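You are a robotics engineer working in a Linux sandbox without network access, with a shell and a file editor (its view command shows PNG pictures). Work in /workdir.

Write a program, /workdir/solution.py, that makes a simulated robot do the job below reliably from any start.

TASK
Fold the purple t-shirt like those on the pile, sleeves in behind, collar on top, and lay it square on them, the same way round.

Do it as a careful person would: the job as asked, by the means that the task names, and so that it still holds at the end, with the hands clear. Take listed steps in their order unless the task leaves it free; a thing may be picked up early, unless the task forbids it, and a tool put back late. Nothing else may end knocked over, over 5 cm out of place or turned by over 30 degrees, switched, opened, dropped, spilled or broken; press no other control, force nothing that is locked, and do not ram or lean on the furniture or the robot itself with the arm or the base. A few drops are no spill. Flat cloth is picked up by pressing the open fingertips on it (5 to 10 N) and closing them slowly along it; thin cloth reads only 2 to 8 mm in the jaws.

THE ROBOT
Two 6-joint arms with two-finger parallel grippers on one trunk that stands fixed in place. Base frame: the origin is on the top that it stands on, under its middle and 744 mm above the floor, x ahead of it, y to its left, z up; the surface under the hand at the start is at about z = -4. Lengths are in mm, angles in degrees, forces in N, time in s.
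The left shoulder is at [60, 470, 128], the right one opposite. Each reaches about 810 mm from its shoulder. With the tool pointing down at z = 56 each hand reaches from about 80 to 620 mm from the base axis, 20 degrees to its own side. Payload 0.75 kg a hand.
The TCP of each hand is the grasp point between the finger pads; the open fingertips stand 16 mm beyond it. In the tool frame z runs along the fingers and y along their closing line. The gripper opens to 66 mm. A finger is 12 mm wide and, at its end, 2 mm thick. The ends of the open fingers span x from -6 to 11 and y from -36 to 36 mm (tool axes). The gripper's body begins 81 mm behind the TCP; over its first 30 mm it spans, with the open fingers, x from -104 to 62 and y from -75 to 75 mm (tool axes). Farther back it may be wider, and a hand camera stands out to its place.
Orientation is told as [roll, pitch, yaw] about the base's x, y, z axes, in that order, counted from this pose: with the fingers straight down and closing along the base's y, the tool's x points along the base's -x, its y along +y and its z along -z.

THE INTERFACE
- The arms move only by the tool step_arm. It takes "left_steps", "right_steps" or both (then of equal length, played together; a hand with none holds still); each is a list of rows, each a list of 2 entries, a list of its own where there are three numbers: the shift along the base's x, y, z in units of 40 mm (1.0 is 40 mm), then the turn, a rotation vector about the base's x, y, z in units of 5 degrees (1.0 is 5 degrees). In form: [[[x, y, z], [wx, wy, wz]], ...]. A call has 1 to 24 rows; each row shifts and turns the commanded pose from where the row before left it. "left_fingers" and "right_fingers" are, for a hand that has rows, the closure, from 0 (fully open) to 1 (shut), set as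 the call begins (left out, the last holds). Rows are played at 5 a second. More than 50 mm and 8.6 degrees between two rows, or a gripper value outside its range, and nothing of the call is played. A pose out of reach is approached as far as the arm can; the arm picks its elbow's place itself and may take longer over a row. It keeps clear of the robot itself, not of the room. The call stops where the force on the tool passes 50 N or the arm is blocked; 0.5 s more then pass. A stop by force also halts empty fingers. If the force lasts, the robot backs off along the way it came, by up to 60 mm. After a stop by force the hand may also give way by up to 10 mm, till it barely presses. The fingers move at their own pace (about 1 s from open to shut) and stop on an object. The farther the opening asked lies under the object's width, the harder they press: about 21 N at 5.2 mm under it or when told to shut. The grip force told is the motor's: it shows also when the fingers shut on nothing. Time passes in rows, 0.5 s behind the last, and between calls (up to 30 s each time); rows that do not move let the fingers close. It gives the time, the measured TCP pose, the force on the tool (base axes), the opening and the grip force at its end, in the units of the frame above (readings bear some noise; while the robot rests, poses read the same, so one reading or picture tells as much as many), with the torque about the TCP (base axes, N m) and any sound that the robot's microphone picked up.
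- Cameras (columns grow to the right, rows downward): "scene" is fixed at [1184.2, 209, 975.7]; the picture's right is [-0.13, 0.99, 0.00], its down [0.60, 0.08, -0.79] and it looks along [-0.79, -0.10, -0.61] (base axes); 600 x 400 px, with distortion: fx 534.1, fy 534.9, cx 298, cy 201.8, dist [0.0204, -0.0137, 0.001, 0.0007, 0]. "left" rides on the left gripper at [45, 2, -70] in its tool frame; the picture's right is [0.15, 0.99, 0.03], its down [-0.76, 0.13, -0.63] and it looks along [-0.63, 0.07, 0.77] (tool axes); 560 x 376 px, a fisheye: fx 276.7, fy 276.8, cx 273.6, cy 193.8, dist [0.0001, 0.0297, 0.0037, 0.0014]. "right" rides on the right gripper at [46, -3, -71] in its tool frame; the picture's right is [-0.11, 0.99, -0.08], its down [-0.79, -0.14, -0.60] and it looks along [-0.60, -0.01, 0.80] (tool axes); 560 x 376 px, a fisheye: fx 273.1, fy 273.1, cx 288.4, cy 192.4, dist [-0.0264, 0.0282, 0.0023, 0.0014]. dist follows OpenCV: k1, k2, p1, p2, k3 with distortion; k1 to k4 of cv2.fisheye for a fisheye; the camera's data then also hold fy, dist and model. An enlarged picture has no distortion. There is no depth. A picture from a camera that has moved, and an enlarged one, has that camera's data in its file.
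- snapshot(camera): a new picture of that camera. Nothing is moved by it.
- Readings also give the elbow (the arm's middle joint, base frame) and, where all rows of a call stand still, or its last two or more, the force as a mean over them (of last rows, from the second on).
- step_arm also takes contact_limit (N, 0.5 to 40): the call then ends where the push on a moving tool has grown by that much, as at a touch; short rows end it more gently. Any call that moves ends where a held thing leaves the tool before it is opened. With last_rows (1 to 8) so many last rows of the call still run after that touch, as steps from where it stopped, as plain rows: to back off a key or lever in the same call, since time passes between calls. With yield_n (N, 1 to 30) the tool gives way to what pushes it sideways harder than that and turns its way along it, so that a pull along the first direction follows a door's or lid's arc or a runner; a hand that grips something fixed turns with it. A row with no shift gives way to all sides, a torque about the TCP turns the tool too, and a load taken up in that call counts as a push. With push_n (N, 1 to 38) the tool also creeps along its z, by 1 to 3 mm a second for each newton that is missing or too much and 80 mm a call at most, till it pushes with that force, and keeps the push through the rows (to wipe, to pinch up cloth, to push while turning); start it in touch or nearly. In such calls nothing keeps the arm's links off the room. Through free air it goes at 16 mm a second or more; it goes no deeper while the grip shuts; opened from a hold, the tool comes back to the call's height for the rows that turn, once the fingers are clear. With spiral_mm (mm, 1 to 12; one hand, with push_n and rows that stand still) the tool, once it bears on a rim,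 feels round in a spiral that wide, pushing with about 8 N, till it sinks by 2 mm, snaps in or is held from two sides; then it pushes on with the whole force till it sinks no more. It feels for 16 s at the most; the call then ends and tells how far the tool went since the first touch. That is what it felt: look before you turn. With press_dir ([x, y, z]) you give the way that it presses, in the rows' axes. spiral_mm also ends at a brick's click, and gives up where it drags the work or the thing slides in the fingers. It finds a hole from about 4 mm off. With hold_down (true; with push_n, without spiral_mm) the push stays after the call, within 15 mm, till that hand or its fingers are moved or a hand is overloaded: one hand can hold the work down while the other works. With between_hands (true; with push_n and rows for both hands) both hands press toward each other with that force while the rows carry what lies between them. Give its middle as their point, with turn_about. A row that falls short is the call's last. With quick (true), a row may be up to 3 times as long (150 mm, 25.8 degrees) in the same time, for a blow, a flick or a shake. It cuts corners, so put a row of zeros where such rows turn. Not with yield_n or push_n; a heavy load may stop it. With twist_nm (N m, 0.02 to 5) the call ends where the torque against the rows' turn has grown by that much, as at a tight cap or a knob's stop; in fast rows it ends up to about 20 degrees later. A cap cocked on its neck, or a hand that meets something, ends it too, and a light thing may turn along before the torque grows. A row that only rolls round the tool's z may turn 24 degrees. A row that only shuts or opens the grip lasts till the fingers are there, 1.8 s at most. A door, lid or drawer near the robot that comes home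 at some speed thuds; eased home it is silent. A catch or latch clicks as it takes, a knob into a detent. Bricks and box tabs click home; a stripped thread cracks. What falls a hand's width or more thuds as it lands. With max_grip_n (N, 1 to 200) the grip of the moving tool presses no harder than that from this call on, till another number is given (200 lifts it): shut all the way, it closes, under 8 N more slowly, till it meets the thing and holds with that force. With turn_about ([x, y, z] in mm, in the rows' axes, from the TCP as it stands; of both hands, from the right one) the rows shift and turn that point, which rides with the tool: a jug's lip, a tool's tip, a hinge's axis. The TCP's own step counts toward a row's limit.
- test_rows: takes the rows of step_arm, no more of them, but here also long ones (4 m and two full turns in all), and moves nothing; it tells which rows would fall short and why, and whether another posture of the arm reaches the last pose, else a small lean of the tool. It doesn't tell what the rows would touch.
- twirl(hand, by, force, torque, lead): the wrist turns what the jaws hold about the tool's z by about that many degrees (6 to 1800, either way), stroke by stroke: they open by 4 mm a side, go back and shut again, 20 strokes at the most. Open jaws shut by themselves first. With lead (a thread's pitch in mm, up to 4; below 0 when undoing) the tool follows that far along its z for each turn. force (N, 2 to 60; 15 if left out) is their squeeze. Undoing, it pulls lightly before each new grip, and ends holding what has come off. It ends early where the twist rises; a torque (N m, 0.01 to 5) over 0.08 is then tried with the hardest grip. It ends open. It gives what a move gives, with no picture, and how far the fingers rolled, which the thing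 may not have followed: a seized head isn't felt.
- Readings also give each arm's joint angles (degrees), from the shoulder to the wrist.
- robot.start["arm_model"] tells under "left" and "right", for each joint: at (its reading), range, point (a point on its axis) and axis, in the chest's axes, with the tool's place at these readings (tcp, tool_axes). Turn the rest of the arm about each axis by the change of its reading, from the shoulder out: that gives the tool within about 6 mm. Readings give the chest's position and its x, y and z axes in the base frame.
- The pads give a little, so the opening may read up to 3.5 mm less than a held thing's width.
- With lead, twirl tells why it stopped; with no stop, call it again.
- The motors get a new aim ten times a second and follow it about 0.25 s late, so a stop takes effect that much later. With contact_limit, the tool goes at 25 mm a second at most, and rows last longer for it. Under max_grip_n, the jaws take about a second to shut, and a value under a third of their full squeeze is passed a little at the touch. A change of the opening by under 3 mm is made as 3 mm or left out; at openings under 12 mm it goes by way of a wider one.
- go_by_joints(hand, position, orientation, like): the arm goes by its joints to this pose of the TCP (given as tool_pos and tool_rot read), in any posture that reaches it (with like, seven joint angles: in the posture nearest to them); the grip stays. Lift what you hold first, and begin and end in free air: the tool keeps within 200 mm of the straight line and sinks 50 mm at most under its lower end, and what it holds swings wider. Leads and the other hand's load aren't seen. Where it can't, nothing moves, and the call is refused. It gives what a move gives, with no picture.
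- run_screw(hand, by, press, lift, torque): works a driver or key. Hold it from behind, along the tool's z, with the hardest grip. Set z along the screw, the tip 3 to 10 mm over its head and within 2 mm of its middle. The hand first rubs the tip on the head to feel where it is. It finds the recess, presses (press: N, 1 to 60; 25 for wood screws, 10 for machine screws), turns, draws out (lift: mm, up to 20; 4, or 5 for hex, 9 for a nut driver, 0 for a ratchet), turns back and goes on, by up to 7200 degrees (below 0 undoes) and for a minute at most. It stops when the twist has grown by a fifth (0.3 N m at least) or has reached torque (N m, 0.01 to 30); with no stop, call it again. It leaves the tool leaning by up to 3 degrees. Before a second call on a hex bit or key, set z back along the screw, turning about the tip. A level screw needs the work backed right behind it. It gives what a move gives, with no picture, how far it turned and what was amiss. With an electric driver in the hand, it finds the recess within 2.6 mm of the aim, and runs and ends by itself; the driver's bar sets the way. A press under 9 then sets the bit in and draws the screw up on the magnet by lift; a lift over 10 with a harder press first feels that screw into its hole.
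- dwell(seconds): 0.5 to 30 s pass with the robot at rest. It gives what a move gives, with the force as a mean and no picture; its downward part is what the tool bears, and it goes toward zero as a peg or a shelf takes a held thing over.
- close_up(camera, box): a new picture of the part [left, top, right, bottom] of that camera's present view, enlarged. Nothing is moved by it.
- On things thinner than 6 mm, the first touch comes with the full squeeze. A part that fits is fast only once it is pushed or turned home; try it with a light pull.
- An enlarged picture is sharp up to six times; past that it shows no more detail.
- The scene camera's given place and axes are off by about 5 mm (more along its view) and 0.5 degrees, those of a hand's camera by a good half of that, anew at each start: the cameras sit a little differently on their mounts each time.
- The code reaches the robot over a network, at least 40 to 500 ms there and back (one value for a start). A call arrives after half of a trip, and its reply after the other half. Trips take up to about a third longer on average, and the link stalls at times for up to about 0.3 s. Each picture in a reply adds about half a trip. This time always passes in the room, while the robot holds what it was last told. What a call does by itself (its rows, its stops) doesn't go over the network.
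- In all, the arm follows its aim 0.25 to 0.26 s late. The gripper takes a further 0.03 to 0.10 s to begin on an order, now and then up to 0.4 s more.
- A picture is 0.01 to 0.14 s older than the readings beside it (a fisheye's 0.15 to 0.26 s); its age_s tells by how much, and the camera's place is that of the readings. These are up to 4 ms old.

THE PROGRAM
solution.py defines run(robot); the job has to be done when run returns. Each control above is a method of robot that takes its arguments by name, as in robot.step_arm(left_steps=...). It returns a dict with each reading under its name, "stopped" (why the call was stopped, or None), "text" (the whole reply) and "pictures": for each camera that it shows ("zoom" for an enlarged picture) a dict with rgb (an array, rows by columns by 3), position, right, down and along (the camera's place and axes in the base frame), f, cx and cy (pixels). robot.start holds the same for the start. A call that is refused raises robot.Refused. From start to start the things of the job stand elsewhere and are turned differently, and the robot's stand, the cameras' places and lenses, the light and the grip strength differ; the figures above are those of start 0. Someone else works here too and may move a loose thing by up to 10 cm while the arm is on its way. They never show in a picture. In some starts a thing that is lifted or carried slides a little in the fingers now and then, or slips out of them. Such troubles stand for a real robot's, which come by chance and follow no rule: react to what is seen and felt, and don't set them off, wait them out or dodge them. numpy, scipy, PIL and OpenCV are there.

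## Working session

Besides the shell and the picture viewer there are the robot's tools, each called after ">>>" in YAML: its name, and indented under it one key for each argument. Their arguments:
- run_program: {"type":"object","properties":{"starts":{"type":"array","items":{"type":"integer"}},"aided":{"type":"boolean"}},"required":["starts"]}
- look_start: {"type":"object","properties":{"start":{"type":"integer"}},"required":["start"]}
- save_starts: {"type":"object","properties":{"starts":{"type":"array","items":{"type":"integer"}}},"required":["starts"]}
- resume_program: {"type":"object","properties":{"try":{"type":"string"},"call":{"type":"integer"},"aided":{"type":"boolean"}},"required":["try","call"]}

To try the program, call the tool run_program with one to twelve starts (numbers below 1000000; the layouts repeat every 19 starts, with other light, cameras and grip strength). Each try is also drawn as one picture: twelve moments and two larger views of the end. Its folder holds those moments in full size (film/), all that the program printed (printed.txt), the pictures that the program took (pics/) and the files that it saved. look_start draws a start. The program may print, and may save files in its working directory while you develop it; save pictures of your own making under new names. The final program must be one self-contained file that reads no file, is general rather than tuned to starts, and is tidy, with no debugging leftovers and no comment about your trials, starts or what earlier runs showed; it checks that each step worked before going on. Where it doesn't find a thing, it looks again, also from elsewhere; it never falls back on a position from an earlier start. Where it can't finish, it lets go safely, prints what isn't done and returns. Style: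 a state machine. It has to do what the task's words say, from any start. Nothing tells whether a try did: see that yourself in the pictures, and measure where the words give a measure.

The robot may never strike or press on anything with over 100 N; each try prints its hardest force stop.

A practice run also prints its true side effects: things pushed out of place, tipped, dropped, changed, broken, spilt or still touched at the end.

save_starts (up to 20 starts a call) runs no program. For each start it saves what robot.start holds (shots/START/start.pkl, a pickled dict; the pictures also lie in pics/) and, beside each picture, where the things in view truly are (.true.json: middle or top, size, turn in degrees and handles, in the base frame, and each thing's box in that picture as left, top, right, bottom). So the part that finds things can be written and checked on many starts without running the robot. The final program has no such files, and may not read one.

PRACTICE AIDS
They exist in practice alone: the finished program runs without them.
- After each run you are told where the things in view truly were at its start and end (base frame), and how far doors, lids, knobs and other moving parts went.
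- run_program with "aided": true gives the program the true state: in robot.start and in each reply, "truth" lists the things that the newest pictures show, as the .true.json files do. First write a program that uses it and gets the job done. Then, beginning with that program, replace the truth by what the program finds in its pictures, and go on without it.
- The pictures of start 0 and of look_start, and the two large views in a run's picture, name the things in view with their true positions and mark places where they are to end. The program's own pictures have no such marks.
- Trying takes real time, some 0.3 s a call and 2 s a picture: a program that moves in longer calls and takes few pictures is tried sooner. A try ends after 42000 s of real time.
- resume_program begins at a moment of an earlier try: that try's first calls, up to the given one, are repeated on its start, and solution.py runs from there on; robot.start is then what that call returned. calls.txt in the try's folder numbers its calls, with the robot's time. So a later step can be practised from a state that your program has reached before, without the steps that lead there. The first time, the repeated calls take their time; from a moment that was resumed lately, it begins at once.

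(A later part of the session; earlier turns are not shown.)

```bash
cd /workdir && cat src/f*.py
```

```text
# ----------------------------------------------------------------- the job

def nearest_on(mask, point):
    points = GRID[mask]
    if not len(points):
        raise Setback("no place to pinch the shirt")
    return points[norm(points - point).argmin()]


def last_inside(mask, start, way, inset):
    """The farthest point on a ray that lies this far inside the mask."""
    ray = start + np.arange(0, 470)[:, None] * way
    inside = np.flatnonzero(value_at(depth_inside(mask), ray) > inset)
    if not len(inside):
        raise Setback("the shirt does not lie as expected")
    return ray[inside[-1]]


def arch(poses, ways, parts, height, lean):
    """Stops that turn a flap over, each pinch by its way; parts run from -1 at the start to 1 at the end."""
    stops = []
    for part in parts:
        rise, share = (1 - abs(part) ** 1.4) ** (1 / 1.4), (part + 1) / 2
        stops.append({hand: np.r_[pose[:2] + share * ways[hand], TABLE_Z + height + rise * norm(ways[hand]) / 2,
                                  pose[3], share * lean + (1 - share) * unit(lean) * (pose[4:] @ unit(lean))]
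                      for hand, pose in poses.items()})
    return stops


def carried(poses, angle, path, pull, tilt):
    """Stops for two pinches at the corners of a folded shirt's end, which points along this angle.

    An entry of the path gives a frame between the pinches that points out of that end, its height, and the
    fingers' lean along it. The hands part by `pull` and point inward by `tilt`.
    """
    start = Frame(np.mean(list(poses.values()), 0), angle)
    asides = {hand: start.to_local(pose[:2])[1] for hand, pose in poses.items()}
    return [{hand: np.r_[frame.to_table([0, aside + pull * np.sign(aside)]), z, poses[hand][3] + frame.angle - angle,
                         lean * frame.along - tilt * np.sign(aside) * frame.across]
             for hand, aside in asides.items()} for frame, z, lean in path]


def flaws(leniency, measures):
    """The names of those measures, given as (value, least, most), that are out of bounds."""
    return [f"{name} ({value:.0f})" for name, (value, least, most) in measures.items()
            if not abs(value - (least + most) / 2) <= leniency * (most - least) / 2]


VIEWPOINTS = [(345, 235), (215, 165)], [(420, 380), (150, 215)]
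ALLOWANCE = {"recover": 10, "shake_out": 8, "spread": 18, "turn_round": 5, "lay_sideways": 20, "fold_first_side": 8,
             "reopen": 4, "fold_second_side": 9, "halve": 7, "stack": 6, "unstack": 3}


class Job:
    """The states of the job. Each one acts or looks, and names the state that follows."""

    def __init__(self, robot):
        self.hands = Worker(robot)
        self.tries, self.recent = collections.Counter(), collections.Counter()
        self.checkpoint = "prepare"
        self.undone = "the purple t-shirt is not folded and not on the pile"

    def step(self, state):
        self.tries[state] += 1
        self.recent[state] += 1
        if self.tries[state] > ALLOWANCE.get(state, np.inf):
            raise GiveUp(f"no tries are left for the step {state}")
        if state.startswith("check"):
            self.checkpoint = state
        try:
            return getattr(self, state)()
        except Setback as setback:
            print(f"Setback in {state}: {setback}")
            return "recover"

    def passes(self, step, measures):
        """Whether a step's result will do; the bounds widen when it has had to be done again."""
        found = flaws(1 + 0.25 * max(0, self.recent[step] - 1), measures)
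        if found:
            print(f"Not good enough after {step}: {', '.join(found)}")
        return not found

    # ---- seeing

    def prepare(self):
        views = self.hands.calibrate()
        self.edge = Overhead(views, TABLE_Z).front_edge()
        for places in VIEWPOINTS:
            overhead = Overhead(self.hands.survey(places), PILE_TOP - 7)
            mask = overhead.pile(self.edge)
            if area(mask) > 0.17 * FLAT_AREA:
                break
        else:
            raise GiveUp("the pile is not in sight")
        pile = Oblong(mask)
        self.pile = self.hands.pile = max(pile, Oblong(mask, pile.frame.angle + 180),
                                          key=lambda oblong: collar_strength(overhead, oblong))
        self.size = self.pile.size + [13, 2]
        self.hem_hand, self.collar_hand = HANDS if self.pile.frame.origin[1] > 0 else HANDS[::-1]
        return "check_shirt"

    def note_pile(self, views):
        mask = Overhead(views, PILE_TOP - 7).pile(self.edge)
        if 0.88 < area(mask) / self.size.prod() < 1.1:
            self.pile = self.hands.pile = Oblong(mask, self.pile.frame.angle)

    def note_shirt(self, views, height):
        self.overhead, self.height = Overhead(views, height), height
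        self.mask = self.overhead.shirt()
        self.emblem = self.overhead.emblem(self.mask)
        self.face_up = self.overhead.print_area(self.mask) > 250
        return area(self.mask) > 0.05 * FLAT_AREA

    def look(self, height=TABLE_Z + 4):
        for places in VIEWPOINTS:
            views = self.hands.survey(places)
            self.note_pile(views)
            if self.note_shirt(views, height):
                return
        raise GiveUp("the purple t-shirt is not in sight")

    def pinchable(self, inset):
        return ((depth_inside(self.mask) > inset) & (self.edge.to_local(GRID)[..., 0] < -22)
                & (clearance(at_height(GRID, 10.0)) > 25) & (self.pile.beyond(GRID) > 35))

    def pinch(self, poses, **options):
        return self.hands.pinch(poses, self.mask, self.height, **options)

    def corners(self, oblong, inset, depth):
        """Places inside the left and the right corner of the end toward which a folded shirt's oblong points."""
        frame, along = oblong.frame, oblong.size[0] / 2 - 55
        sides = np.array([last_inside(self.mask, frame.to_table([along, 0]), way, 0) - inset * way
                          for way in (frame.across, -frame.across)])
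        end = min(frame.to_local(last_inside(self.mask, side, frame.along, 0))[0] for side in sides)
        return sides + (end - depth - along) * frame.along

    # ---- laying

    def site(self, length, depth, on_table):
        """Where to lay a cloth: a frame at the middle of its near edge, pointing away from the robot."""
        plan = np.stack(np.meshgrid(np.linspace(0, depth, 9), np.linspace(-0.5, 0.5, 11) * length), -1)
        side = SIDE[self.hem_hand]
        best = np.inf, None
        for x, y, angle in itertools.product(range(75, 220, 10), range(-180, 181, 10), range(-15, 16, 5)):
            frame = Frame([x, y], angle)
            points = frame.to_table(plan)
            cost = (10 * max(0, 38 - self.pile.beyond(points).min())
                    + 10 * max(0, 78 - norm(points).min())
                    + 3 * max(0, -clearance(at_height(points[[0, -1], 0], 10.0)).min())
                    + 2 * max(0, self.edge.to_local(frame.to_table([on_table, -100 * side]))[0])
                    + 0.3 * abs(y + 80 * side) + 0.3 * abs(x - 135) + 4 * abs(angle))
            if cost < best[0]:
                best = cost, frame
        return best[1]

    def pair_poses(self, spots, angle, closings=None, slack=0.02):
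        """Poses for two pinches whose line is to be turned to this angle, and their cost."""
        line = bearing(spots["left"] - spots["right"])
        turn = wrap(angle - line)
        poses, cost = self.hands.choose({hand: self.hands.pinch_options(
            hand, spots[hand], closings[hand] if closings else line + 90, turn, slack) for hand in HANDS})
        return poses, cost + 0.2 * abs(turn) + 4 * max(0, abs(turn) - 120)

    def lay_out(self, poses, site, drop, widest):
        """Pinch, lift and stretch the shirt, and draw it onto the table toward the robot."""
        hands, angle = self.hands, site.angle + 90
        self.pinch(poses)
        station = np.array([320, site.origin[1] / 2])
        width = hands.stretch(station, drop + 45, angle, hands.lift_pair(station, drop + 45, angle), widest)
        far = min(self.edge.origin[0] + 110, 585) - site.origin[0] - 200 * abs(site.along[1])
        path = [(far, drop), (0.88 * far, 0.82 * drop), (0.36 * far, 0.42 * drop), (25, 26), (0, TABLE_Z + 11)]
        hands.go([hands.pair(site.to_table([ahead, 0]) * [1, 1 - 0.3 * z / drop], z, angle, width)
                  for ahead, z in path], pace=[45, 35, 35, 30, 20])
        hands.let_go(HANDS)

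    def recover(self):
        """Put down whatever is still held, and look again."""
        hands = self.hands
        lifted = [hand for hand in HANDS if hands.holds(hand) and hands.pose(hand)[2] > 70]
        if not lifted:
            hands.let_go(HANDS)
            return self.checkpoint
        other = HANDS[lifted[0] == "left"]
        hands.let_go([other])
        hands.go([{other: hands.outward(other, 300, 400, 300, 0, 0)}])
        hands.trail_out(lifted[0])
        return "check_shirt"

    # ---- opening the shirt out

    def check_shirt(self):
        self.look()
        if (area(self.pinchable(0)) < 0.5 * area(self.mask) or self.recent["spread"] >= 5
                or self.recent["lay_sideways"] >= 5 + 2 * self.recent["fold_first_side"]):
            return "shake_out"
        if area(self.mask) < 0.5 * FLAT_AREA:
            return "spread"
        self.shirt = shirt = Shirt(self.mask, self.emblem, self.edge)
        if shirt.score < 550:
            return "spread"
        self.far = -SIDE[self.collar_hand]
        length = norm(shirt.place([410, 89 * self.far]) - shirt.place([0, 89 * self.far]))
        toward = shirt.frame.along[1] * SIDE[self.collar_hand]
        enough = shirt.score > max(900, 1250 - 70 * self.recent["lay_sideways"])
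        if self.emblem is not None and enough and length > 350 and toward > 0.8:
            return "fold_first_side"
        return "lay_sideways" if toward > -0.6 else "turn_round"

    def hang_out(self, hand, spot):
        """Lift the shirt by one place, so that its folds fall out, and lay it on the table anew."""
        hands, other = self.hands, HANDS[hand == "left"]
        poses, _ = hands.choose({hand: hands.pinch_options(hand, spot, 0.0, slack=0.0, flips=[0])})
        self.pinch(poses, opening=56)
        hands.go([{other: hands.outward(other, 300, 400, 300, 0, 0)}])
        hands.trail_out(hand)
        self.recent.clear()
        return "check_shirt"

    def shake_out(self):
        middle = GRID[self.mask].mean(0)
        spot = nearest_on(self.pinchable(12), middle + 300 * heading(140 * self.tries["shake_out"]))
        return self.hang_out(HANDS[int(spot[1] < 0)], spot)

    def spread(self):
        rim, middle = outline(self.mask), GRID[self.mask].mean(0)
        apart = norm(rim[:, None] - rim)
        ends = sorted(rim[list(np.unravel_index(apart.argmax(), apart.shape))], key=lambda end: -end[1])
        pinchable = self.pinchable(9 if apart.max() > 240 else 22)
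        spots = {hand: nearest_on(pinchable, end + 18 * unit(middle - end)) for hand, end in zip(HANDS, ends)}
        site = self.site(400, 440, 400)
        poses, _ = self.pair_poses(spots, site.angle + 90,
                                   {hand: bearing(middle - spots[hand]) + 90 for hand in HANDS})
        self.lay_out(poses, site, 440, 480)
        return "check_shirt"

    def turn_round(self):
        """Lay a shirt whose collar points to the pile by its shoulders, which turns it by a quarter."""
        site, pinchable = self.site(400, 400, 380), self.pinchable(11)
        spots = [nearest_on(pinchable, self.shirt.place([378, 138 * side])) for side in (-1, 1)]
        poses, _ = min((self.pair_poses(dict(zip(order, spots)), site.angle + 90) for order in (HANDS, HANDS[::-1])),
                       key=lambda plan: plan[1])
        self.lay_out(poses, site, 400, 300)
        return "check_shirt"

    def lay_sideways(self):
        """Lay the shirt by a shoulder and the hem's corner below it; by the far ones, this turns it over."""
        shirt, site, pinchable = self.shirt, self.site(410, 380, 340), self.pinchable(11)
        plans = []
        for side in (1, -1):
            places = np.array([[13, 138 * side], [378, 138 * side]])
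            wanted = shirt.place(places)
            found = np.array([nearest_on(pinchable, point) for point in wanted])
            poses, cost = self.pair_poses({self.hem_hand: found[0], self.collar_hand: found[1]}, site.angle + 90)
            sideways = shirt.frame.along[1] * SIDE[self.collar_hand] > 0.8
            cost += (2 * norm(found - wanted).sum() + 150 * (1 - shirt.shows(places[0], 70))
                     + 100 * (1 - shirt.shows(places[1], 70))
                     + 100 * ((side == self.far) == (self.face_up and not sideways)))
            plans.append((cost, poses))
        self.lay_out(min(plans, key=lambda plan: plan[0])[1], site, 365, 420)
        return "check_shirt"

    # ---- folding

    def fold_first_side(self):
        """Hang the shirt from its first fold's line; it comes to lie on its front, that side on top."""
        site, pinchable = self.site(425, 340, 320), self.pinchable(13)
        half = self.size[1] / 2 + 11
        corner, inward, shoulder = self.shirt.place(np.array([[12, 150], [12, 60], [395, half]]) * [1, self.far])
        hem = corner + (152 - half) * unit(inward - corner)
        top = last_inside(self.mask, hem, unit(shoulder - hem), 13)
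        spots = {self.hem_hand: nearest_on(pinchable, hem), self.collar_hand: nearest_on(pinchable, top)}
        self.lay_out(self.pair_poses(spots, site.angle + 90, slack=0.1)[0], site, 335, 410)
        return "check_first_side"

    def check_first_side(self):
        self.look()
        far, half = self.far, self.size[1] / 2
        pattern = resample(np.maximum(PATTERN * [1, far], [0, -half]) * [1, far], 4.0)
        self.shirt = shirt = Shirt(self.mask, None, self.edge, -90 * far + np.arange(-30, 31, 10), pattern)
        folded = shirt.place([[along, -far * half] for along in range(30, 390, 20)])
        folded = shirt.rim[cKDTree(shirt.rim).query(folded)[1]]
        self.line = line = Frame(folded.mean(0), bearing(folded[9:].mean(0) - folded[:9].mean(0)))
        self.neck = 100 + far * neck_of(self.mask, Frame(line.to_table([0, 100 * far]), line.angle))[0]
        good = self.passes("fold_first_side", {
            "outline": (shirt.score, 1340, 1700),
            "front showing": (self.overhead.print_area(self.mask), -250, 250),
            "neck off the middle": (self.neck - half, -6, 19),
            "width at the hem": (far * line.to_local(shirt.place([0, 150 * far]))[1] - half, 141, 179)})
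        return "fold_second_side" if good else "check_shirt"

    def far_side(self):
        """Where to pinch the hem's far corner and the far sleeve, and where those would lie on a smooth shirt."""
        shirt, pinchable, spots, homes = self.shirt, self.pinchable(11), {}, {}
        hem, chest = shirt.place([[0, 0], [380, 0]])
        for hand, place in ((self.hem_hand, [16, 138 * self.far]), (self.collar_hand, np.multiply(VARIANT["sleeve"], [1, self.far]))):
            spots[hand] = nearest_on(pinchable, shirt.place(place))
            homes[hand] = Frame(hem, bearing(chest - hem)).to_table(place) + spots[hand] - nearest_on(
                depth_inside(self.mask) > 11, shirt.place(place))
        return spots, homes

    def smooth(self):
        """Lift the far side, so that its pleats fall out, and lay it down again taut."""
        hands, (spots, homes) = self.hands, self.far_side()
        outward = self.far * self.shirt.frame.across

        def later(poses):
            return [{hand: pose + np.r_[homes[hand] - spots[hand] + out * outward, z, 0, 0, 0]
                     * (1.0 if hand == self.collar_hand or z < 20 else 0.55) for hand, pose in poses.items()}
                    for out, z in ((-45, 80), (-80, 170), (-20, 100), (15, 12))]

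        _, poses = hands.plan_pinch(spots, dict.fromkeys(HANDS, bearing(outward)), later)
        hands.go(later(self.pinch(poses, opening=36)), pace=30)
        hands.let_go(HANDS)
        return self.checkpoint

    def fold_second_side(self):
        """Carry the hem's far corner and the far sleeve over onto the back."""
        hands, line, (spots, homes) = self.hands, self.line, self.far_side()
        inward, ways = -self.far * line.across, {}
        for hand, spare in ((self.hem_hand, 22), (self.collar_hand, VARIANT["spare"])):
            along, across = line.to_local((spots[hand] + homes[hand]) / 2)
            ways[hand] = line.to_table([along, self.far * (2 * self.size[1] + spare) - across]) - spots[hand]

        def later(poses):
            return arch(poses, ways, (-0.7, -0.3, 0.1, 0.5, 0.8, 1.0), 12, -40 * inward)

        _, poses = hands.plan_pinch(spots, dict.fromkeys(HANDS, line.angle + 90), later)
        hands.go(later(self.pinch(poses, opening=36, creep=VARIANT["creep"] * inward)), pace=25)
        hands.check_hold(HANDS)
        hands.let_go(HANDS)
        return "check_strip"

    def check_strip(self):
        self.look(TABLE_Z + 8)
        self.strip = strip = Oblong(self.mask, 90 * SIDE[self.hem_hand])
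        if not (strip.size[0] > 380 and strip.size[1] < 225) or self.face_up:
            return "check_first_side"
        good = self.passes("fold_second_side", {"width": (strip.size[1] - self.size[1], -12, 16),
                                                "sticking out": (strip.bulges()[:, 1].max(), -13, 13)})
        return "halve" if good else "reopen"

    def reopen(self):
        """Hang the shirt from its first fold again, so that the second falls open."""
        site, strip, pinchable = self.site(425, 340, 320), self.strip, self.pinchable(9)
        spots = {hand: nearest_on(pinchable, strip.frame.to_table(strip.size / 2 * [end, self.far]))
                 for hand, end in ((self.hem_hand, 0.94), (self.collar_hand, -0.85))}
        self.lay_out(self.pair_poses(spots, site.angle + 90, slack=0.1)[0], site, 335, 400)
        return "check_first_side"

    def halve(self):
        """Lift the hem, draw the shirt to where both hands reach its collar, and lay the hem on the shoulders."""
        hands, strip, length = self.hands, self.strip.frame, self.strip.size[0]
        corners, flap, trail = self.corners(self.strip, 18, 19), length / 2 - 25, 0.72 * length
        ahead = min(strip.to_local(self.pile.rim)[:, 0].min() + 45, strip.to_local([0, 0])[0] + 175)
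        raised = strip.to_table([max(ahead, trail - length / 2), 0])
        raised[0] = np.clip(raised[0], 215, 250)
        way = Frame(raised, strip.angle)

        def drawn(poses):
            rising = Frame(0.7 * corners.mean(0) + 0.3 * raised, strip.angle)
            return carried(poses, strip.angle, [(rising, 100, 0), (way, flap, 0)], 2, 5)

        def folded(poses, collar):
            line = Frame(collar, strip.angle + wrap(bearing(raised - collar) - strip.angle))
            return carried(poses, strip.angle, [
                (Frame(line.to_table([36 + part * flap, 0]), line.angle), 22 + 0.8 * part * flap, 35 - 25 * part)
                for part in (1.0, 0.7, 0.4, 0.15, 0.0)], 2, 5)

        def collar_slide(expected):
            return slide_of(hands.scene(), self.mask, strip.to_table([-length / 2, 0]), 90, self.height, 56, expected)

        _, poses = min((hands.plan_pinch(dict(zip(order, corners)), dict.fromkeys(HANDS, strip.angle + 180),
                                         lambda poses: drawn(poses) + folded(poses, way.to_table([-trail, 0])))
                        for order in (HANDS, HANDS[::-1])), key=lambda plan: plan[0])
        collar = strip.to_table([-length / 2, 0]) - collar_slide(np.zeros(2))
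        poses = self.pinch(poses, creep=-5 * strip.along)
        hands.go(drawn(poses), pace=25, rest=1)
        hands.check_hold(HANDS)
        collar += collar_slide(way.to_table([-trail, 0]) - collar)
        hands.go(folded(poses, collar), pace=22)
        hands.check_hold(HANDS)
        hands.let_go(HANDS)
        return "check_packet"

    def check_packet(self):
        self.look(TABLE_Z + 14)
        self.packet = packet = Oblong(self.mask, self.strip.frame.angle)
        good = self.passes("halve", {"length": (packet.size[0] - self.size[0], -28, 28),
                                     "width": (packet.size[1] - self.size[1], -18, 26),
                                     "sticking out": (packet.bulges()[:, 1].max(), -22, 22)})
        return "stack" if good else "shake_out"

    # ---- stacking

    def stack(self):
        """Lift the folded shirt by its fold and draw it onto the pile, which turns its front up."""
        hands, packet, half = self.hands, self.packet.frame, self.packet.size[0] / 2
        self.note_pile([hands.view_over(self.hem_hand, self.pile.frame.origin)])
        spots, pile = self.corners(self.packet, VARIANT["inset"], VARIANT["depth"]), self.pile.frame
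        start, turn = Frame(spots.mean(0), packet.angle), wrap(pile.angle - packet.angle)
        drop, end = 2 * half - VARIANT["drop"], VARIANT["end"] - half
        high = PILE_TOP + drop + 25
        lifted, above = start.to_table([-0.6 * drop, 0]), pile.to_table([end + drop + 5, 0])
        between = np.maximum((lifted + above) / 2, [210, -np.inf])
        places = lifted, (lifted + between) / 2, between, (between + above) / 2, above
        path = [(Frame(start.to_table([-20, 0]), start.angle), 80, 0)]
        path += [(Frame(place, start.angle + turn * i / 4), high, 0) for i, place in enumerate(places)]
        path += [(Frame(pile.to_table([end + along, 0]), start.angle + turn), PILE_TOP + z, lean) for along, z, lean in
                 ((drop, drop - 5, 0), (0.75 * drop, 0.7 * drop, 15), (0.4 * drop, 0.42 * drop, 30), (25, 44, 35), (0, 25, 35))]

        def later(poses):
            return [hands.within_reach(stop) for stop in carried(poses, packet.angle, path, VARIANT["pull"], 15)]

        order = HANDS if pile.along[0] > 0 else HANDS[::-1]
        _, poses = hands.plan_pinch(dict(zip(order, spots)), dict.fromkeys(HANDS, packet.angle + 180), later, 6)
        poses = self.pinch(poses, opening=VARIANT["opening"], creep=-8 * packet.along)
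        route, _ = hands.route(later(poses))
        hands.move(route[:4], pace=30)
        hands.check_hold(HANDS)
        self.checkpoint = "check_stack"
        hands.move(route[4:], pace=[30] * 2 + [18] * 5)
        hands.let_go(HANDS, 36)
        return "check_stack"

    def check_stack(self):
        view, pile = self.hands.view_over(self.hem_hand, self.pile.frame.origin), self.pile
        if not self.note_shirt([view], PILE_TOP + 13):
            return "check_shirt"
        packet = Oblong(self.mask, pile.frame.angle)
        edges = packet.extents(pile.frame) - pile.extents(pile.frame) - 3
        emblem = packet.frame.to_local(self.emblem) if self.emblem is not None else [np.inf, np.inf]
        found = flaws(1 + 0.1 * self.tries["unstack"], {
            "edge off the pile's": (abs(edges).max(), -20, 20),
            "size off the pile's": (abs(edges.sum(0)).max(), -22, 22),
            "turned": (wrap(packet.frame.angle - pile.frame.angle), -8, 8),
            "sticking out": ((packet.bulges() - [[0, 0], [10, 0]]).max(), -13, 13),
            "print off the middle": (emblem[1], -20, 20),
            "print's distance from the collar": (packet.extents(packet.frame)[1, 0] - emblem[0], 98, 140),
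            "collar off the middle": (neck_of(self.mask, packet.frame, 30)[0], -20, 20)})
        if not found:
            return "done"
        self.undone = "the purple t-shirt is on the pile, but not neatly: " + ", ".join(found)
        print(self.undone)
        return "unstack"

    def unstack(self):
        self.undone = "the purple t-shirt is not folded and not on the pile"
        on_pile = (depth_inside(self.mask) > 20) & (self.pile.beyond(GRID) < -38)
        if not on_pile.any():
            return "check_shirt"
        spot = nearest_on(on_pile, self.pile.frame.to_table(VARIANT["grab"]))
        return self.hang_out(self.hem_hand, np.r_[spot, PILE_TOP + 6])


def run(robot):
    job, state = Job(robot), "prepare"
    try:
        while state != "done":
            state = job.step(state)
        print("Done: the purple t-shirt lies folded on the pile.")
    except GiveUp as reason:
        print(f"Not done: {job.undone} ({reason}).")
    job.hands.retire()
```

```bash
cd /workdir && cat dev/dry.sh dev/dry.py dev/dry_seq.py
```

```text
cd /workdir/dev; (python dry.py $1 0 1 2 3 4 5 6 7 8 9 > /tmp/d1.txt 2>&1 &  python dry.py $1 10 11 12 13 14 15 16 17 18 > /tmp/d2.txt 2>&1; wait); cat /tmp/d1.txt /tmp/d2.txt | sed 's/array//g; s/\.,//g; s/  */ /g' | cut -c1-200
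"""Kinematic dry run over all layouts with a scripted cloth."""
import sys,json,glob,pickle,time,inspect
exec(''.join(open(f).read() for f in sorted(glob.glob('/workdir/src/*.py'))))
np.set_printoptions(suppress=True,precision=0,linewidth=200)
exec(open('/workdir/dev/'+sys.argv[1]+'.py').read())
class Fake:
    class Refused(Exception): pass
    def __init__(s,st): s.start=st; s.r={k:v for k,v in st.items() if k!='pictures'}; s.r['stopped']=None; s.r['text']=''; s.t=0
    def dwell(s,seconds): return dict(s.r)
    def step_arm(s,**k):
        for h in HANDS:
            if h+'_steps' not in k: continue
            rows=np.array(k[h+'_steps']); lim=3 if k.get('quick') else 1
            assert len(rows)<=24 and norm(rows[:,0]).max()*40<=50*lim and norm(rows[:,1]).max()*5<=8.6*lim,(norm(rows[:,0]).max()*40,norm(rows[:,1]).max()*5)
            Rm=Rotation.from_euler('xyz',s.r[h+'_tool_rot'],degrees=True)
            for r in rows: Rm=Rotation.from_rotvec(r[1]*5,degrees=True)*Rm
            s.r[h+'_tool_rot']=Rm.as_euler('xyz',degrees=True); s.r[h+'_tool_pos']=s.r[h+'_tool_pos']+rows[:,0].sum(0)*40
            s.r[h+'_wrist_force']=[0,0,9]; s.r[h+'_grasp_force']=17
            if h+'_fingers' in k: s.r[h+'_finger_gap']=max(3.5,66*(1-k[h+'_fingers']))
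        s.t+=.2*len(rows)+.65
        return dict(s.r)
def poly(P):
    m=np.zeros(GRID.shape[:2],np.uint8); cv2.fillPoly(m,[cells(P).round().astype(np.int32)],1); return m>0
def rect(F,l,w): return poly(F.to_table(np.array([[-1,-1],[1,-1],[1,1],[-1,1]])*[l/2,w/2]))
EDGE={2:410,8:385,12:380,14:415,17:430,1:640,5:640,6:520,7:640}
PILE={8:([123,239],107)}
for n in map(int,sys.argv[2:] or range(19)):
    st=pickle.load(open(f'/workdir/shots/{n}/start.pkl','rb')); T=[t for f in glob.glob(f'/workdir/shots/{n}/pics/*.true.json') for t in json.load(open(f))['things']]
    piles=sorted([t for t in T if t['name']=='folded t-shirt'],key=lambda t:-t['centre'][2])
    c,yaw=(piles[0]['centre'],piles[0]['yaw']) if piles else PILE[n]
    R=Fake(st); J=Job(R); H=J.hands; VARIANT.update(variant(n)); J.peek=lambda *a:0; H.scene=lambda:0; slide_of=lambda v,m,p,e:e; H.view=lambda h:None
    J.edge=Frame([EDGE.get(n,480),0],0); F=Frame(c,yaw+90); J.pile=Oblong(rect(Frame(F.to_table([-6,0]),F.angle),208,173),F.angle); J.size=J.pile.size+[13,5]; H.pile=J.pile
    J.hem_hand,J.collar_hand=HANDS if c[1]>0 else HANDS[::-1]; out=[]; J.note_pile=lambda v:0; J.overhead=type('O',(),{'print_area':lambda s,m:0})()
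    def mv(route,f=H.move,**k):
        last={h:H.pose(h) for h in route[0]}; tr=[]
        for p in route:
            tr+=[max(round(float(H.trouble({h:last[h]+a*(p[h]-last[h]) for h in p}))) for a in(.33,.66)),round(float(H.trouble(p)))]; last=p
        who='<'.join(x.function for x in inspect.stack(0)[1:5] if x.function not in('go','shift','<module>'))
        if max(tr)>5 and 'set_fingers' not in who: out.append('   %s %s %s'%(who,tr,route[int(np.argmax(tr))//2]))
        return f(route,**k)
    H.move=mv
    J.look=lambda height=0:H.survey(VIEWPOINTS[0]); J.look(); t0=time.process_time()
    exec(open('/workdir/dev/dry_seq.py').read())
    print(n,'t=%.0f cpu %.0f'%(R.t,time.process_time()-t0),*out,sep='\n' if out else ' ')
import os
way=SIDE[J.collar_hand]
H.survey(VIEWPOINTS[1])
S=J.site(410,380,340)
F=Frame(S.to_table([138,-way*195]),S.angle+90*way); J.mask=poly(F.to_table(PATTERN)); J.emblem=F.to_table([305,0]); J.face_up=True
assert J.check_shirt()=='fold_first_side'
J.fold_first_side()
S=J.site(425,340,320); F=Frame(S.to_table([85,-way*203]),S.angle+90*way); J.mask=poly(F.to_table(PATTERN))&(S.to_local(GRID)[...,0]>-4); J.face_up=False
assert J.check_first_side()=='fold_second_side'
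J.fold_second_side()
J.mask=rect(Frame(S.to_table([85,way*7]),S.angle+90),420,178); assert J.check_strip()=='halve'
J.reopen(); J.look()
show=lambda t:out.append('      %s '%t+' '.join(str(H.pose(h)) for h in HANDS)) if os.environ.get('V') else 0
_p,_l=H.pinch,H.let_go; seen=[]
H.pinch=lambda *a:(_p(*a),show('pinch')); H.let_go=lambda *a,**k:(show('letgo'),seen.append((H.pose('left')+H.pose('right'))[:2]/2),_l(*a,**k))
J.halve()
J.mask=rect(Frame(seen[-1]+72*J.strip.frame.along,S.angle+90),218,182); assert J.check_packet()=='stack'; J.stack()
off=J.pile.frame.to_local(seen[-1])
H.view_over(J.hem_hand,J.pile.frame.origin); J.mask=rect(J.pile.frame,220,185); J.unstack(); J.look()
J.mask=rect(Frame([250,way*80],S.angle+90),218,182); J.hang_out(J.collar_hand,np.array([200.,way*150])); H.retire()
print(S.origin,S.angle,off,end=' ')
```

```bash
cd /workdir && cat dev/dbg.py dev/x2.py dev/e15.py dev/e16.py dev/r1.py dev/st.sh
```

```text
# ---- development aids
import os, time, pickle, builtins, inspect
np.set_printoptions(suppress=True,precision=1,linewidth=200)
_LOG=open('log.txt','w') if '/runs/' in os.getcwd() else None
def log(*a): builtins.print(*a,file=_LOG,flush=True)
def start_no(): return int(os.getcwd().split('start')[-1].split('_')[0])
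class Spy:
    def __init__(s,robot): s._r=robot; s.start=robot.start; s.Refused=robot.Refused; s.n=0; s.t0=time.time(); s.last=robot.start; s.truth=robot.start.get('truth'); s.k=0; s.tag=''
    def shirt(s):
        for t in s.truth or []:
            if 'purple' in t['name']: return t
    def __getattr__(s,name):
        f=getattr(s._r,name)
        def g(**kw):
            r=f(**kw); s.n+=1
            if r.get('truth'): s.truth=r['truth']
            who='<'.join(x.function for x in inspect.stack(0)[1:6] if x.function not in('move','go','shift','<module>','run','main'))
            if 'time' in r and name not in('snapshot','close_up','test_rows'):
                s.last=r
                extra=[l for l in r['text'].split('\n') if not l.startswith(('time','left_','right_','chest')) and 'joints allow' not in l]
                log('#%d %s w%.0f t%.1f %s'%(s.n,who,time.time()-s.t0,r['time'],' '.join('%s %s F%s g%s/%.0f'%(h[0].upper(),np.round(r[h+'_tool_pos']).astype(int).tolist(),list(r[h+'_wrist_force']),r[h+'_finger_gap'],r[h+'_grasp_force']) for h in HANDS if h+'_steps' in kw)),('EXTRA '+str(extra)) if extra else '')
            elif name in('snapshot','close_up'):
                pic=dict(next(iter(r['pictures'].values()))); pic.pop('rgb'); pic.update(cam=kw['camera'],zoom=name=='close_up',n=s.n,who=who,tag=s.tag,truth=r.get('truth'),read={k:v for k,v in s.last.items() if k not in('pictures','text','truth')})
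                pic['file']=max((x for x in os.listdir('pics') if x.endswith('.png')),key=lambda x:int(x.split('_')[0]))
                with open('shots.pkl','ab') as o: pickle.dump(pic,o)
            else: log('#%d %s %s'%(s.n,name,r['text'][:300]))
            return r
        return g
def tomap(p): return np.stack([(600-np.asarray(p)[...,1])/2,(680-np.asarray(p)[...,0])/2],-1)-1
def save_map(J,R,tag):
    t=R.shirt(); im=(J.overhead.colours[::-1,::-1,::-1]*250).clip(0,255).astype(np.uint8).copy()
    if t:
        for i,p in enumerate(t['own_corners']+[t['neck']]): cv2.circle(im,tuple(tomap(p).astype(int).tolist()),2,[(0,0,255),(0,160,255),(255,0,0),(255,200,0),(0,200,0)][i],-1)
    cv2.putText(im,tag+(' %.2f top %d'%(t['lies_open'],t['top_z']) if t else ''),(110,95),0,.5,(0,0,255),1)
    log('LOOK',tag,area(J.mask),t and {k:t[k] for k in ('own_corners','neck','top_z','lies_open')})
    cv2.imwrite('map%02d.png'%R.k,im[60:390,60:540])
def spy_on(cls,name,fmt):
    f=getattr(cls,name)
    def g(*a,**k):
        r=f(*a,**k); log('  ',name,fmt(a,r)); return r
    setattr(cls,name,g)
spy_on(Worker,'stretch',lambda a,r:round(r))
spy_on(Job,'site',lambda a,r:(r.origin,r.angle))
spy_on(Oblong,'__init__',lambda a,r:(a[0].size,a[0].frame.origin,round(a[0].frame.angle),'beyond %.0f'%a[0].beyond(a[0].rim).max()))
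spy_on(Shirt,'__init__',lambda a,r:(round(a[0].score),a[0].frame.angle))
_so=slide_of
def slide_of(*a):
    r=_so(*a); log('   slide_of',a[2],a[6:],r); return r
SPY=[None]
def zoom(R,st,centre,half=230):
    p=st['pictures']['scene']; d=np.array(centre,float)-p['position']; z=d@p['along']
    u,v=p['cx']+p['f']*(d@p['right'])/z,p['cy']+p['f']*(d@p['down'])/z; w=p['f']*half/z; h=w*2/3
    u=np.clip(u,w,600-w); v=np.clip(v,h,400-h); R.close_up(camera='scene',box=[int(u-w),int(v-h),int(u+w),int(v+h)])
_move=Hands.move
def _m(self,route,**k):
    tr=[round(float(self.trouble(p))) for p in route]
    if max(tr)>0: log('   TROUBLE',tr,route[int(np.argmax(tr))])
    _move(self,route,**k)
    with open('arms.pkl','ab') as o: pickle.dump((SPY[0].n,{h:(a.pose,a.commanded,a.lead) for h,a in self.arms.items()}),o)
    if np.max(k.get('pace',45))<40 and len(route)>1: log('   landed',{h:(p,self.tip(h)-p[:3]) for h,p in route[-1].items()})
Hands.move=_m
_flaws=flaws
def flaws(l,m):
    r=_flaws(l,m); log('CHECK',' '.join('%s=%.0f'%(k.split()[0],v[0]) for k,v in m.items()),'BAD' if r else 'ok')
    if 'turned' in m:
        J=SPY[1]; zoom(SPY[0],SPY[0].start,np.r_[J.pile.frame.origin,50]); SPY.append(1)
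        if len(SPY)-2<VARIANT.get('cycles',0): return ['forced']
        if len(SPY)-2>=VARIANT.get('most',9): return []
    return r
_cs=collar_strength
def collar_strength(*a):
    r=_cs(*a); log('   collar',round(float(r),3)); return r
_cal=calibrate
def calibrate(*a):
    r=_cal(*a); log('   inliers',r); return r
_step=Job.step; _survey=Worker.survey; _run=run; LAST=['start']
def step(J,state):
    R=SPY[0]; SPY[1:2]=[J]; k=R.k
    if time.time()-R.t0>WALL: log('LIMIT',state); raise GiveUp('wall')
    log('STATE',state); nxt=_step(J,state)
    if R.k>k and state!='prepare': save_map(J,R,LAST[0])
    if not state.startswith(('check','prepare')): LAST[0]=state
    if state=='prepare': pickle.dump({h:J.hands.arms[h].errors for h in HANDS},open('errors.pkl','wb'))
    return nxt
def survey(*a,**k):
    R=SPY[0]; R.k+=1; R.tag='%02d%s'%(R.k,LAST[0])
    try: return _survey(*a,**k)
    finally: R.tag=''
Job.step=step; Worker.survey=survey
def print(*a):
    log('SETBACK' if a[0].startswith('Setback') else 'PRINT',*a)
    if a[0].startswith(('Done','Not done')): builtins.print(*a)
def run(robot):
    VARIANT.update(variant(start_no())); log(VARIANT)
    pickle.dump({k:v for k,v in robot.start.items()},open('start.pkl','wb'))
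    SPY[0]=Spy(robot); _run(SPY[0])
VARIANT={}
STARTS=[190,191,192,195,196,197,198,200,201,204,206,207]
WALL=5400
def variant(n):
    i=STARTS.index(n) if n in STARTS else n
    return dict(sleeve=[[305,208],[314,213],[332,207]][i%3], creep=[0,5,3][i%3], short=36, end=20, grab=[[20,0],[60,48],[-66,48]][i//4%3], cycles=2, most=2)
VARIANT={}
WALL=5400
def variant(n):
    return dict(old='020',state='check_packet',film=['stack'],cycles=1,most=1,sleeve=[323,221],creep=3,spare=40,grab=[-66,48],
      inset=20,depth=15,drop=14,end=26,pull=3,opening=40)
# resume harness
def _prep(J):
    old='/workdir/runs/%s_start%d'%(VARIANT['old'],start_no())
    E=pickle.load(open(old+'/errors.pkl','rb'))
    for h in HANDS: J.hands.arms[h].errors=E[h]; J.hands.arms[h].take_over(J.hands.reading)
    if os.path.exists(old+'/arms.pkl'):
        with open(old+'/arms.pkl','rb') as f:
            t=J.hands.reading['time']; n=min((abs(float(l.split()[1])-t),int(l.split()[0])) for l in open(old+'/calls.txt') if l[0].isdigit() and 'step_arm' in l)[1]
            while True:
                k,A=pickle.load(f)
                if k==n: break
        for h,a in J.hands.arms.items(): a.pose,a.commanded,a.lead=A[h]
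    else:
        t=J.hands.reading['time']; P=None
        for l in open(old+'/log.txt'):
            if l.startswith('   landed'): P=eval(l[10:],{'array':np.array})
            if l.startswith('#') and ' t' in l and float(l.split()[3][1:])>=t-0.3: break
        class Fake:
            Refused=KeyError
            def step_arm(s,**k): return J.hands.reading
        real,J.hands.robot=J.hands.robot,Fake()
        for h,a in J.hands.arms.items(): a.step_to(P[h][0],True)
        J.hands.let_go(HANDS); J.hands.robot=real
        log('   resumed',{h:J.hands.arms[h].true_pose(J.hands.reading)-J.hands.pose(h) for h in HANDS})
    J.tries['spread']=J.tries['shake_out']=99; J.tries['recover']=10
    views=J.hands.survey(VIEWPOINTS[0])
    J.edge=Overhead(views,TABLE_Z).front_edge()
    O=Overhead(views,PILE_TOP-7); mask=O.pile(J.edge); p=Oblong(mask)
    J.pile=J.hands.pile=max(p,Oblong(mask,p.frame.angle+180),key=lambda o:collar_strength(O,o))
    J.size=J.pile.size+[13,5]
    J.hem_hand,J.collar_hand=HANDS if J.pile.frame.origin[1]>0 else HANDS[::-1]
    J.far=-SIDE[J.collar_hand]
    class S: frame=Frame([0,0],90*SIDE[J.hem_hand])
    J.strip=S
    return VARIANT['state']
Job.prepare=_prep
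_run2=run
def run(robot):
    VARIANT.update(variant(start_no()))
    st=pickle.load(open('/workdir/runs/%s_start%d/start.pkl'%(VARIANT['old'],start_no()),'rb'))
    class R:
        start=dict(st,**{k:v for k,v in robot.start.items() if k!='pictures'}); Refused=robot.Refused
        def __getattr__(s,n): return getattr(robot,n)
    _run2(R())
_m2=Hands.move
def _film(self,route,pace=45.0,**k):
    who=inspect.stack(0)[1].function
    if who in VARIANT.get('film',()) and len(route)>2:
        pace=np.broadcast_to(pace,len(route))
        cuts=[0]+[c for c in VARIANT.get('cuts',[2]) if c<len(route) and len(route)>4]+[len(route)]
        for i,j in zip(cuts,cuts[1:]):
            p=route[j-1]; _m2(self,route[i:j],pace=pace[i:j],**k); log('   at',p)
            c=(p['left'][:3]+p['right'][:3])/2; zoom(SPY[0],SPY[0].start,np.r_[c[:2],max(60,c[2]-90)],260)
    else: _m2(self,route,pace=pace,**k)
Hands.move=_film
for d in $(ls -d /workdir/runs/$1_start* | sort -V); do echo "== ${d##*start}: $(grep -E 'STATE|SETBACK|LIMIT|ERROR' $d/log.txt | grep -v -E 'STATE (inspect|prepare|check)' | sed 's/STATE //; s/; the commanded.*//; s/stopped in row//' | tr '\n' ';')"; done
```

```bash
cd /workdir/dev && sh st.sh 020 | cut -c1-900; cat v7.py
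```

```text
== 190: spread;lay_sideways;lay_sideways;lay_sideways;fold_first_side;SETBACK Setback in fold_first_side: a pose was out of reach;recover;spread;lay_sideways;fold_first_side;lay_sideways;fold_first_side;fold_second_side;halve;stack;unstack;spread;LIMIT check_shirt;
== 191: spread;lay_sideways;fold_first_side;lay_sideways;fold_first_side;fold_second_side;halve;stack;unstack;spread;spread;turn_round;lay_sideways;lay_sideways;fold_first_side;fold_second_side;LIMIT check_strip;
== 192: spread;lay_sideways;lay_sideways;fold_first_side;fold_second_side;halve;stack;unstack;spread;spread;SETBACK Setback in spread: the right hand holds no cloth;recover;SETBACK Setback in recover:  1 (right hand): the force on the tool passed its limit at 61 N (the readings are from after the stop);recover;spread;spread;spread;shake_out;spread;spread;LIMIT check_shirt;
== 195: spread;lay_sideways;lay_sideways;lay_sideways;fold_first_side;fold_second_side;halve;stack;unstack;spread;spread;spread;spread;spread;shake_out;LIMIT spread;
== 196: spread;lay_sideways;lay_sideways;lay_sideways;fold_first_side;lay_sideways;fold_first_side;lay_sideways;fold_first_side;lay_sideways;fold_first_side;lay_sideways;fold_first_side;fold_second_side;halve;stack;LIMIT check_stack;
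== 197: spread;lay_sideways;fold_first_side;lay_sideways;fold_first_side;fold_second_side;halve;stack;unstack;spread;turn_round;lay_sideways;fold_first_side;fold_second_side;LIMIT check_strip;
== 198: spread;lay_sideways;turn_round;lay_sideways;lay_sideways;fold_first_side;fold_second_side;halve;stack;unstack;spread;spread;spread;spread;spread;LIMIT check_shirt;
== 200: spread;lay_sideways;lay_sideways;fold_first_side;fold_second_side;halve;stack;unstack;spread;spread;turn_round;lay_sideways;fold_first_side;LIMIT check_first_side;
== 201: spread;lay_sideways;lay_sideways;lay_sideways;fold_first_side;fold_second_side;halve;stack;unstack;spread;spread;spread;spread;spread;shake_out;LIMIT check_shirt;
== 204: spread;lay_sideways;lay_sideways;fold_first_side;fold_second_side;halve;stack;unstack;spread;spread;lay_sideways;lay_sideways;lay_sideways;lay_sideways;fold_first_side;LIMIT check_first_side;
== 206: spread;lay_sideways;lay_sideways;lay_sideways;fold_first_side;fold_second_side;halve;stack;unstack;spread;spread;spread;spread;spread;shake_out;LIMIT check_shirt;
== 207: spread;lay_sideways;lay_sideways;fold_first_side;fold_second_side;halve;stack;unstack;spread;spread;SETBACK Setback in spread: the right hand holds no cloth;recover;spread;SETBACK Setback in spread: the right hand holds no cloth;recover;spread;SETBACK Setback in spread: the right hand holds no cloth;recover;spread;SETBACK Setback in spread: the right hand holds no cloth;recover;shake_out;spread;spread;LIMIT check_shirt;
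"""v7.py RUN scale starts... : every look of these starts"""
from load import *
run,k=sys.argv[1],float(sys.argv[2]); ims=[]; cols=int(2000/(480*k))
for s in sys.argv[3:]:
    s,*span=s.split(':'); d=f'/workdir/runs/{run}_start{s}'; L=looks(d); row=[]
    for t,(V,T) in L.items():
        if span and not int(span[0])<=int(t[:2])<=int(span[1]) or not span and (t[2:] in('start','stack')): continue
        O=Overhead(V,TABLE_Z+4); P=GRID[O.shirt()]; m=np.round((P.min(0)+P.max(0))/2) if len(P) else np.array([250,0])
        C=Canvas(O,k,(m[0]-220,m[0]+220),(m[1]-240,m[1]+240),300); C.truth(T); C.text(s+' '+t[:12]+' %d,%d'%tuple(m)); row.append(C.im[:int(440*k)-1,:int(480*k)-1])
    ims+=row+([row[0]*0]*(-len(row)%cols) if not span else [])
grid(ims,cols)
```

```bash
cd /workdir/dev && python v7.py 020 0.5 195:11:18 198:13:20 201:11:18 206:11:18 192:10:17
```

```text
(no output)
```

View /workdir/m.png

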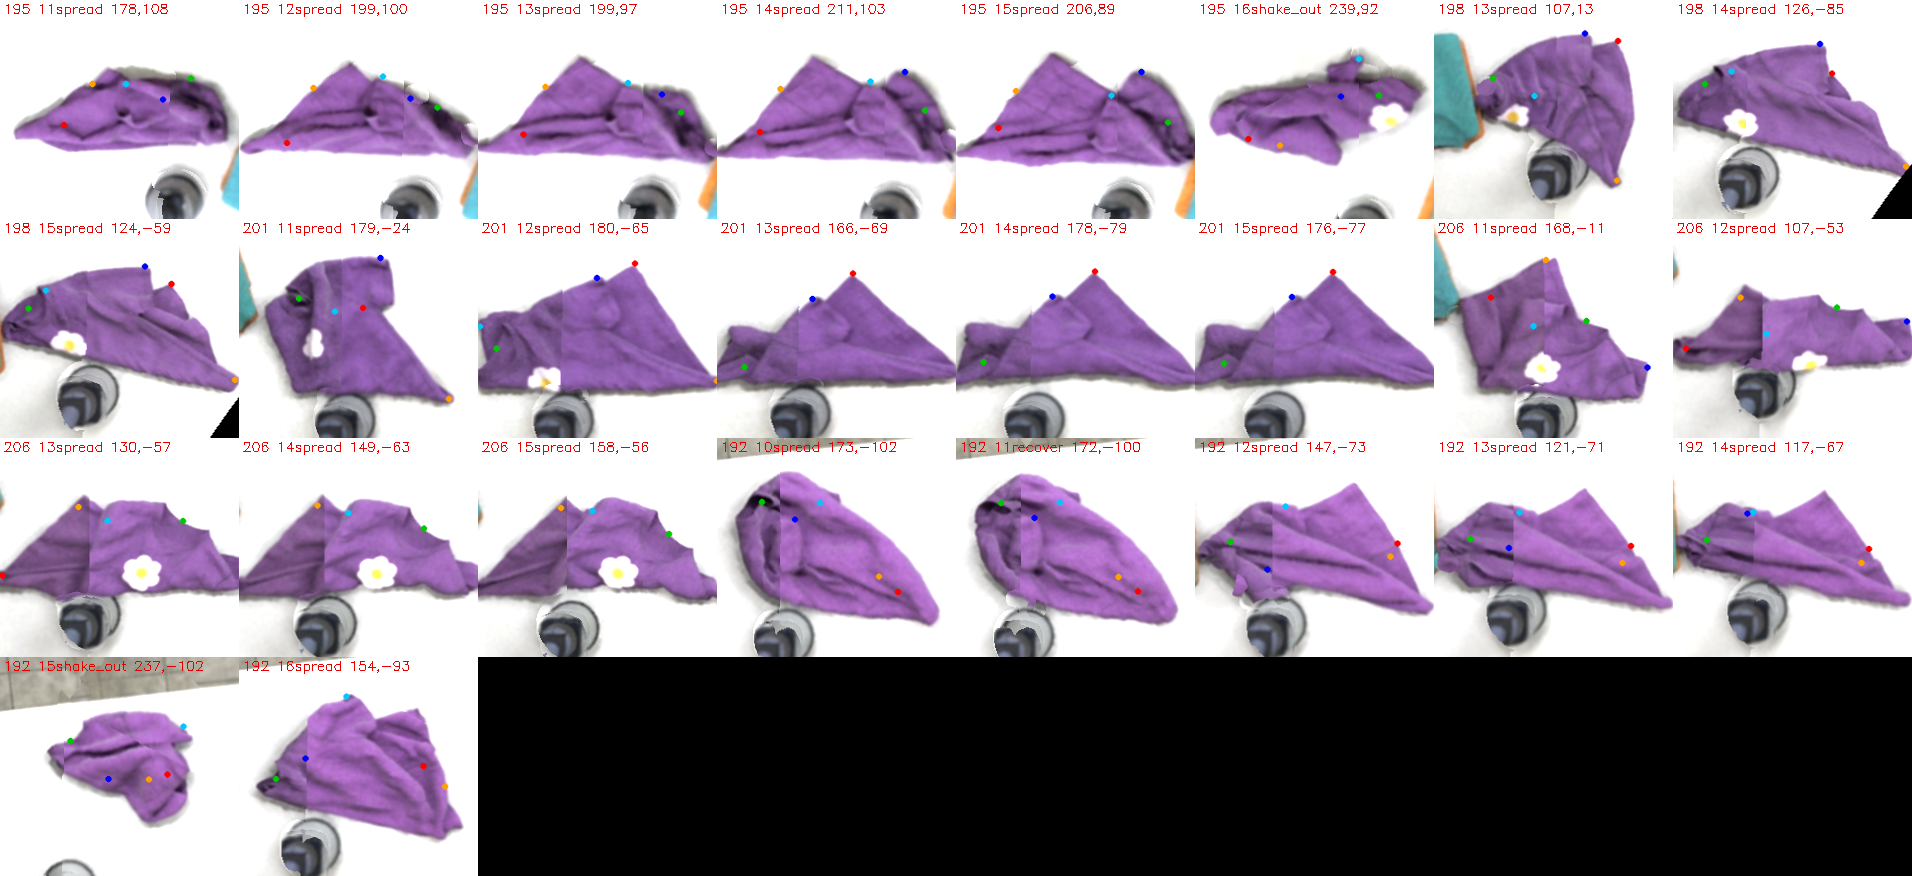

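```bash
cd /workdir && for d in runs/020_start* runs/019_start*; do echo "$d $(grep -E 'stretch [0-9]' $d/log.txt | head -3 | tr -d '\n') $(grep -E '  site' $d/log.txt | head -1)"; done; cat dev/load.py
```

```text
runs/020_start190    stretch 325   stretch 393   stretch 409    site (array([ 85., -80.]), 0.0)
runs/020_start191    stretch 326   stretch 353   stretch 405    site (array([135.,  90.]), 0.0)
runs/020_start192    stretch 312   stretch 338   stretch 408    site (array([ 75., -80.]), -15.0)
runs/020_start195    stretch 296   stretch 342   stretch 409    site (array([135., 100.]), 0.0)
runs/020_start196    stretch 320   stretch 311   stretch 409    site (array([135.,  80.]), 0.0)
runs/020_start197    stretch 301   stretch 327   stretch 404    site (array([135.,  80.]), 0.0)
runs/020_start198    stretch 325   stretch 306   stretch 279    site (array([ 75., -80.]), -15.0)
runs/020_start200    stretch 315   stretch 359   stretch 409    site (array([  85., -140.]), 0.0)
runs/020_start201    stretch 314   stretch 366   stretch 406    site (array([ 85., -80.]), 0.0)
runs/020_start204    stretch 295   stretch 410   stretch 407    site (array([ 75., -80.]), -15.0)
runs/020_start206    stretch 329   stretch 343   stretch 404    site (array([ 75., -60.]), 0.0)
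runs/020_start207    stretch 308   stretch 364   stretch 408    site (array([ 75., -90.]), -15.0)
runs/019_start0     site (array([ 85., -80.]), 0.0)
runs/019_start12     site (array([  75., -100.]), 0.0)
runs/019_start13     site (array([  75., -100.]), 0.0)
runs/019_start15     site (array([ 85., -80.]), 0.0)
runs/019_start18     site (array([  85., -120.]), 0.0)
runs/019_start20     site (array([135.,  90.]), 0.0)
runs/019_start3     site (array([  75., -140.]), 0.0)
runs/019_start4     site (array([  95., -110.]), 0.0)
runs/019_start6     site (array([135.,  80.]), 0.0)
runs/019_start7     site (array([135.,  80.]), 0.0)
runs/019_start8     site (array([  85., -100.]), 0.0)
runs/019_start9     site (array([  75., -140.]), 0.0)
import sys,pickle,glob,os
sys.path.insert(0,'/workdir/dev')
exec(''.join(open(f).read() for f in sorted(glob.glob('/workdir/src/*.py'))))
np.set_printoptions(suppress=True,precision=1,linewidth=200)
def shots(d):
    S=[]
    with open(d+'/shots.pkl','rb') as f:
        while True:
            try: s=pickle.load(f)
            except EOFError: break
            s['rgb']=cv2.imread(d+'/pics/'+s['file'])[...,::-1].copy(); S.append(s)
    return S
def grid(ims,cols,out='/workdir/m.png'):
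    ims=list(ims)
    while len(ims)%cols: ims.append(ims[0]*0)
    cv2.imwrite(out,np.vstack([np.hstack(ims[r:r+cols]) for r in range(0,len(ims),cols)]))
def looks(d):
    """{tag: (views, truth)} of a run."""
    st=pickle.load(open(d+'/start.pkl','rb')); E=pickle.load(open(d+'/errors.pkl','rb'))
    A={h:Arm(h,st) for h in HANDS}
    for h in HANDS: A[h].errors=E[h]
    out={}
    with open(d+'/shots.pkl','rb') as f:
        while True:
            try: s=pickle.load(f)
            except EOFError: break
            if s['tag'] and s['cam']!='scene' and not s['zoom']:
                s['rgb']=cv2.imread(d+'/pics/'+s['file'])[...,::-1].copy()
                e=out.setdefault(s['tag'],[[],None]); e[0].insert(0,HandView(s,A[s['cam']],s['read']))
                for t in s['truth'] or []:
                    if 'purple' in t['name']: e[1]=t
    return out
class Canvas:
    def __init__(s,O,k=1.0,x=(0,580),y=(-400,400),gain=235):
        s.k=k;s.x=x;s.y=y
        X,Y=np.meshgrid(np.arange(x[1],x[0],-1/k),np.arange(y[1],y[0],-1/k),indexing='ij')
        s.im=(np.nan_to_num(sample(O.colours,cells(np.stack([X,Y],-1))))[...,::-1]*gain).clip(0,255).astype(np.uint8).copy()
    def px(s,p): p=np.asarray(p,float); return np.round(np.stack([(s.y[1]-p[...,1]),(s.x[1]-p[...,0])],-1)*s.k*4).astype(np.int32)
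    def line(s,P,c=(0,255,0),closed=True): cv2.polylines(s.im,[s.px(P)],closed,c,1,cv2.LINE_AA,2)
    def dot(s,p,c=(0,0,255),r=3): cv2.circle(s.im,tuple(s.px(np.asarray(p)[:2]).tolist()),int(r*4),c,-1,cv2.LINE_AA,2)
    def text(s,t,row=0): cv2.putText(s.im,t,(3,13+14*row),0,.45,(0,0,230),1)
    def truth(s,t):
        if t:
            for i,p in enumerate(t['own_corners']+[t['neck']]): s.dot(p,[(0,0,255),(0,160,255),(255,0,0),(255,200,0),(0,200,0)][i],2.5)
```

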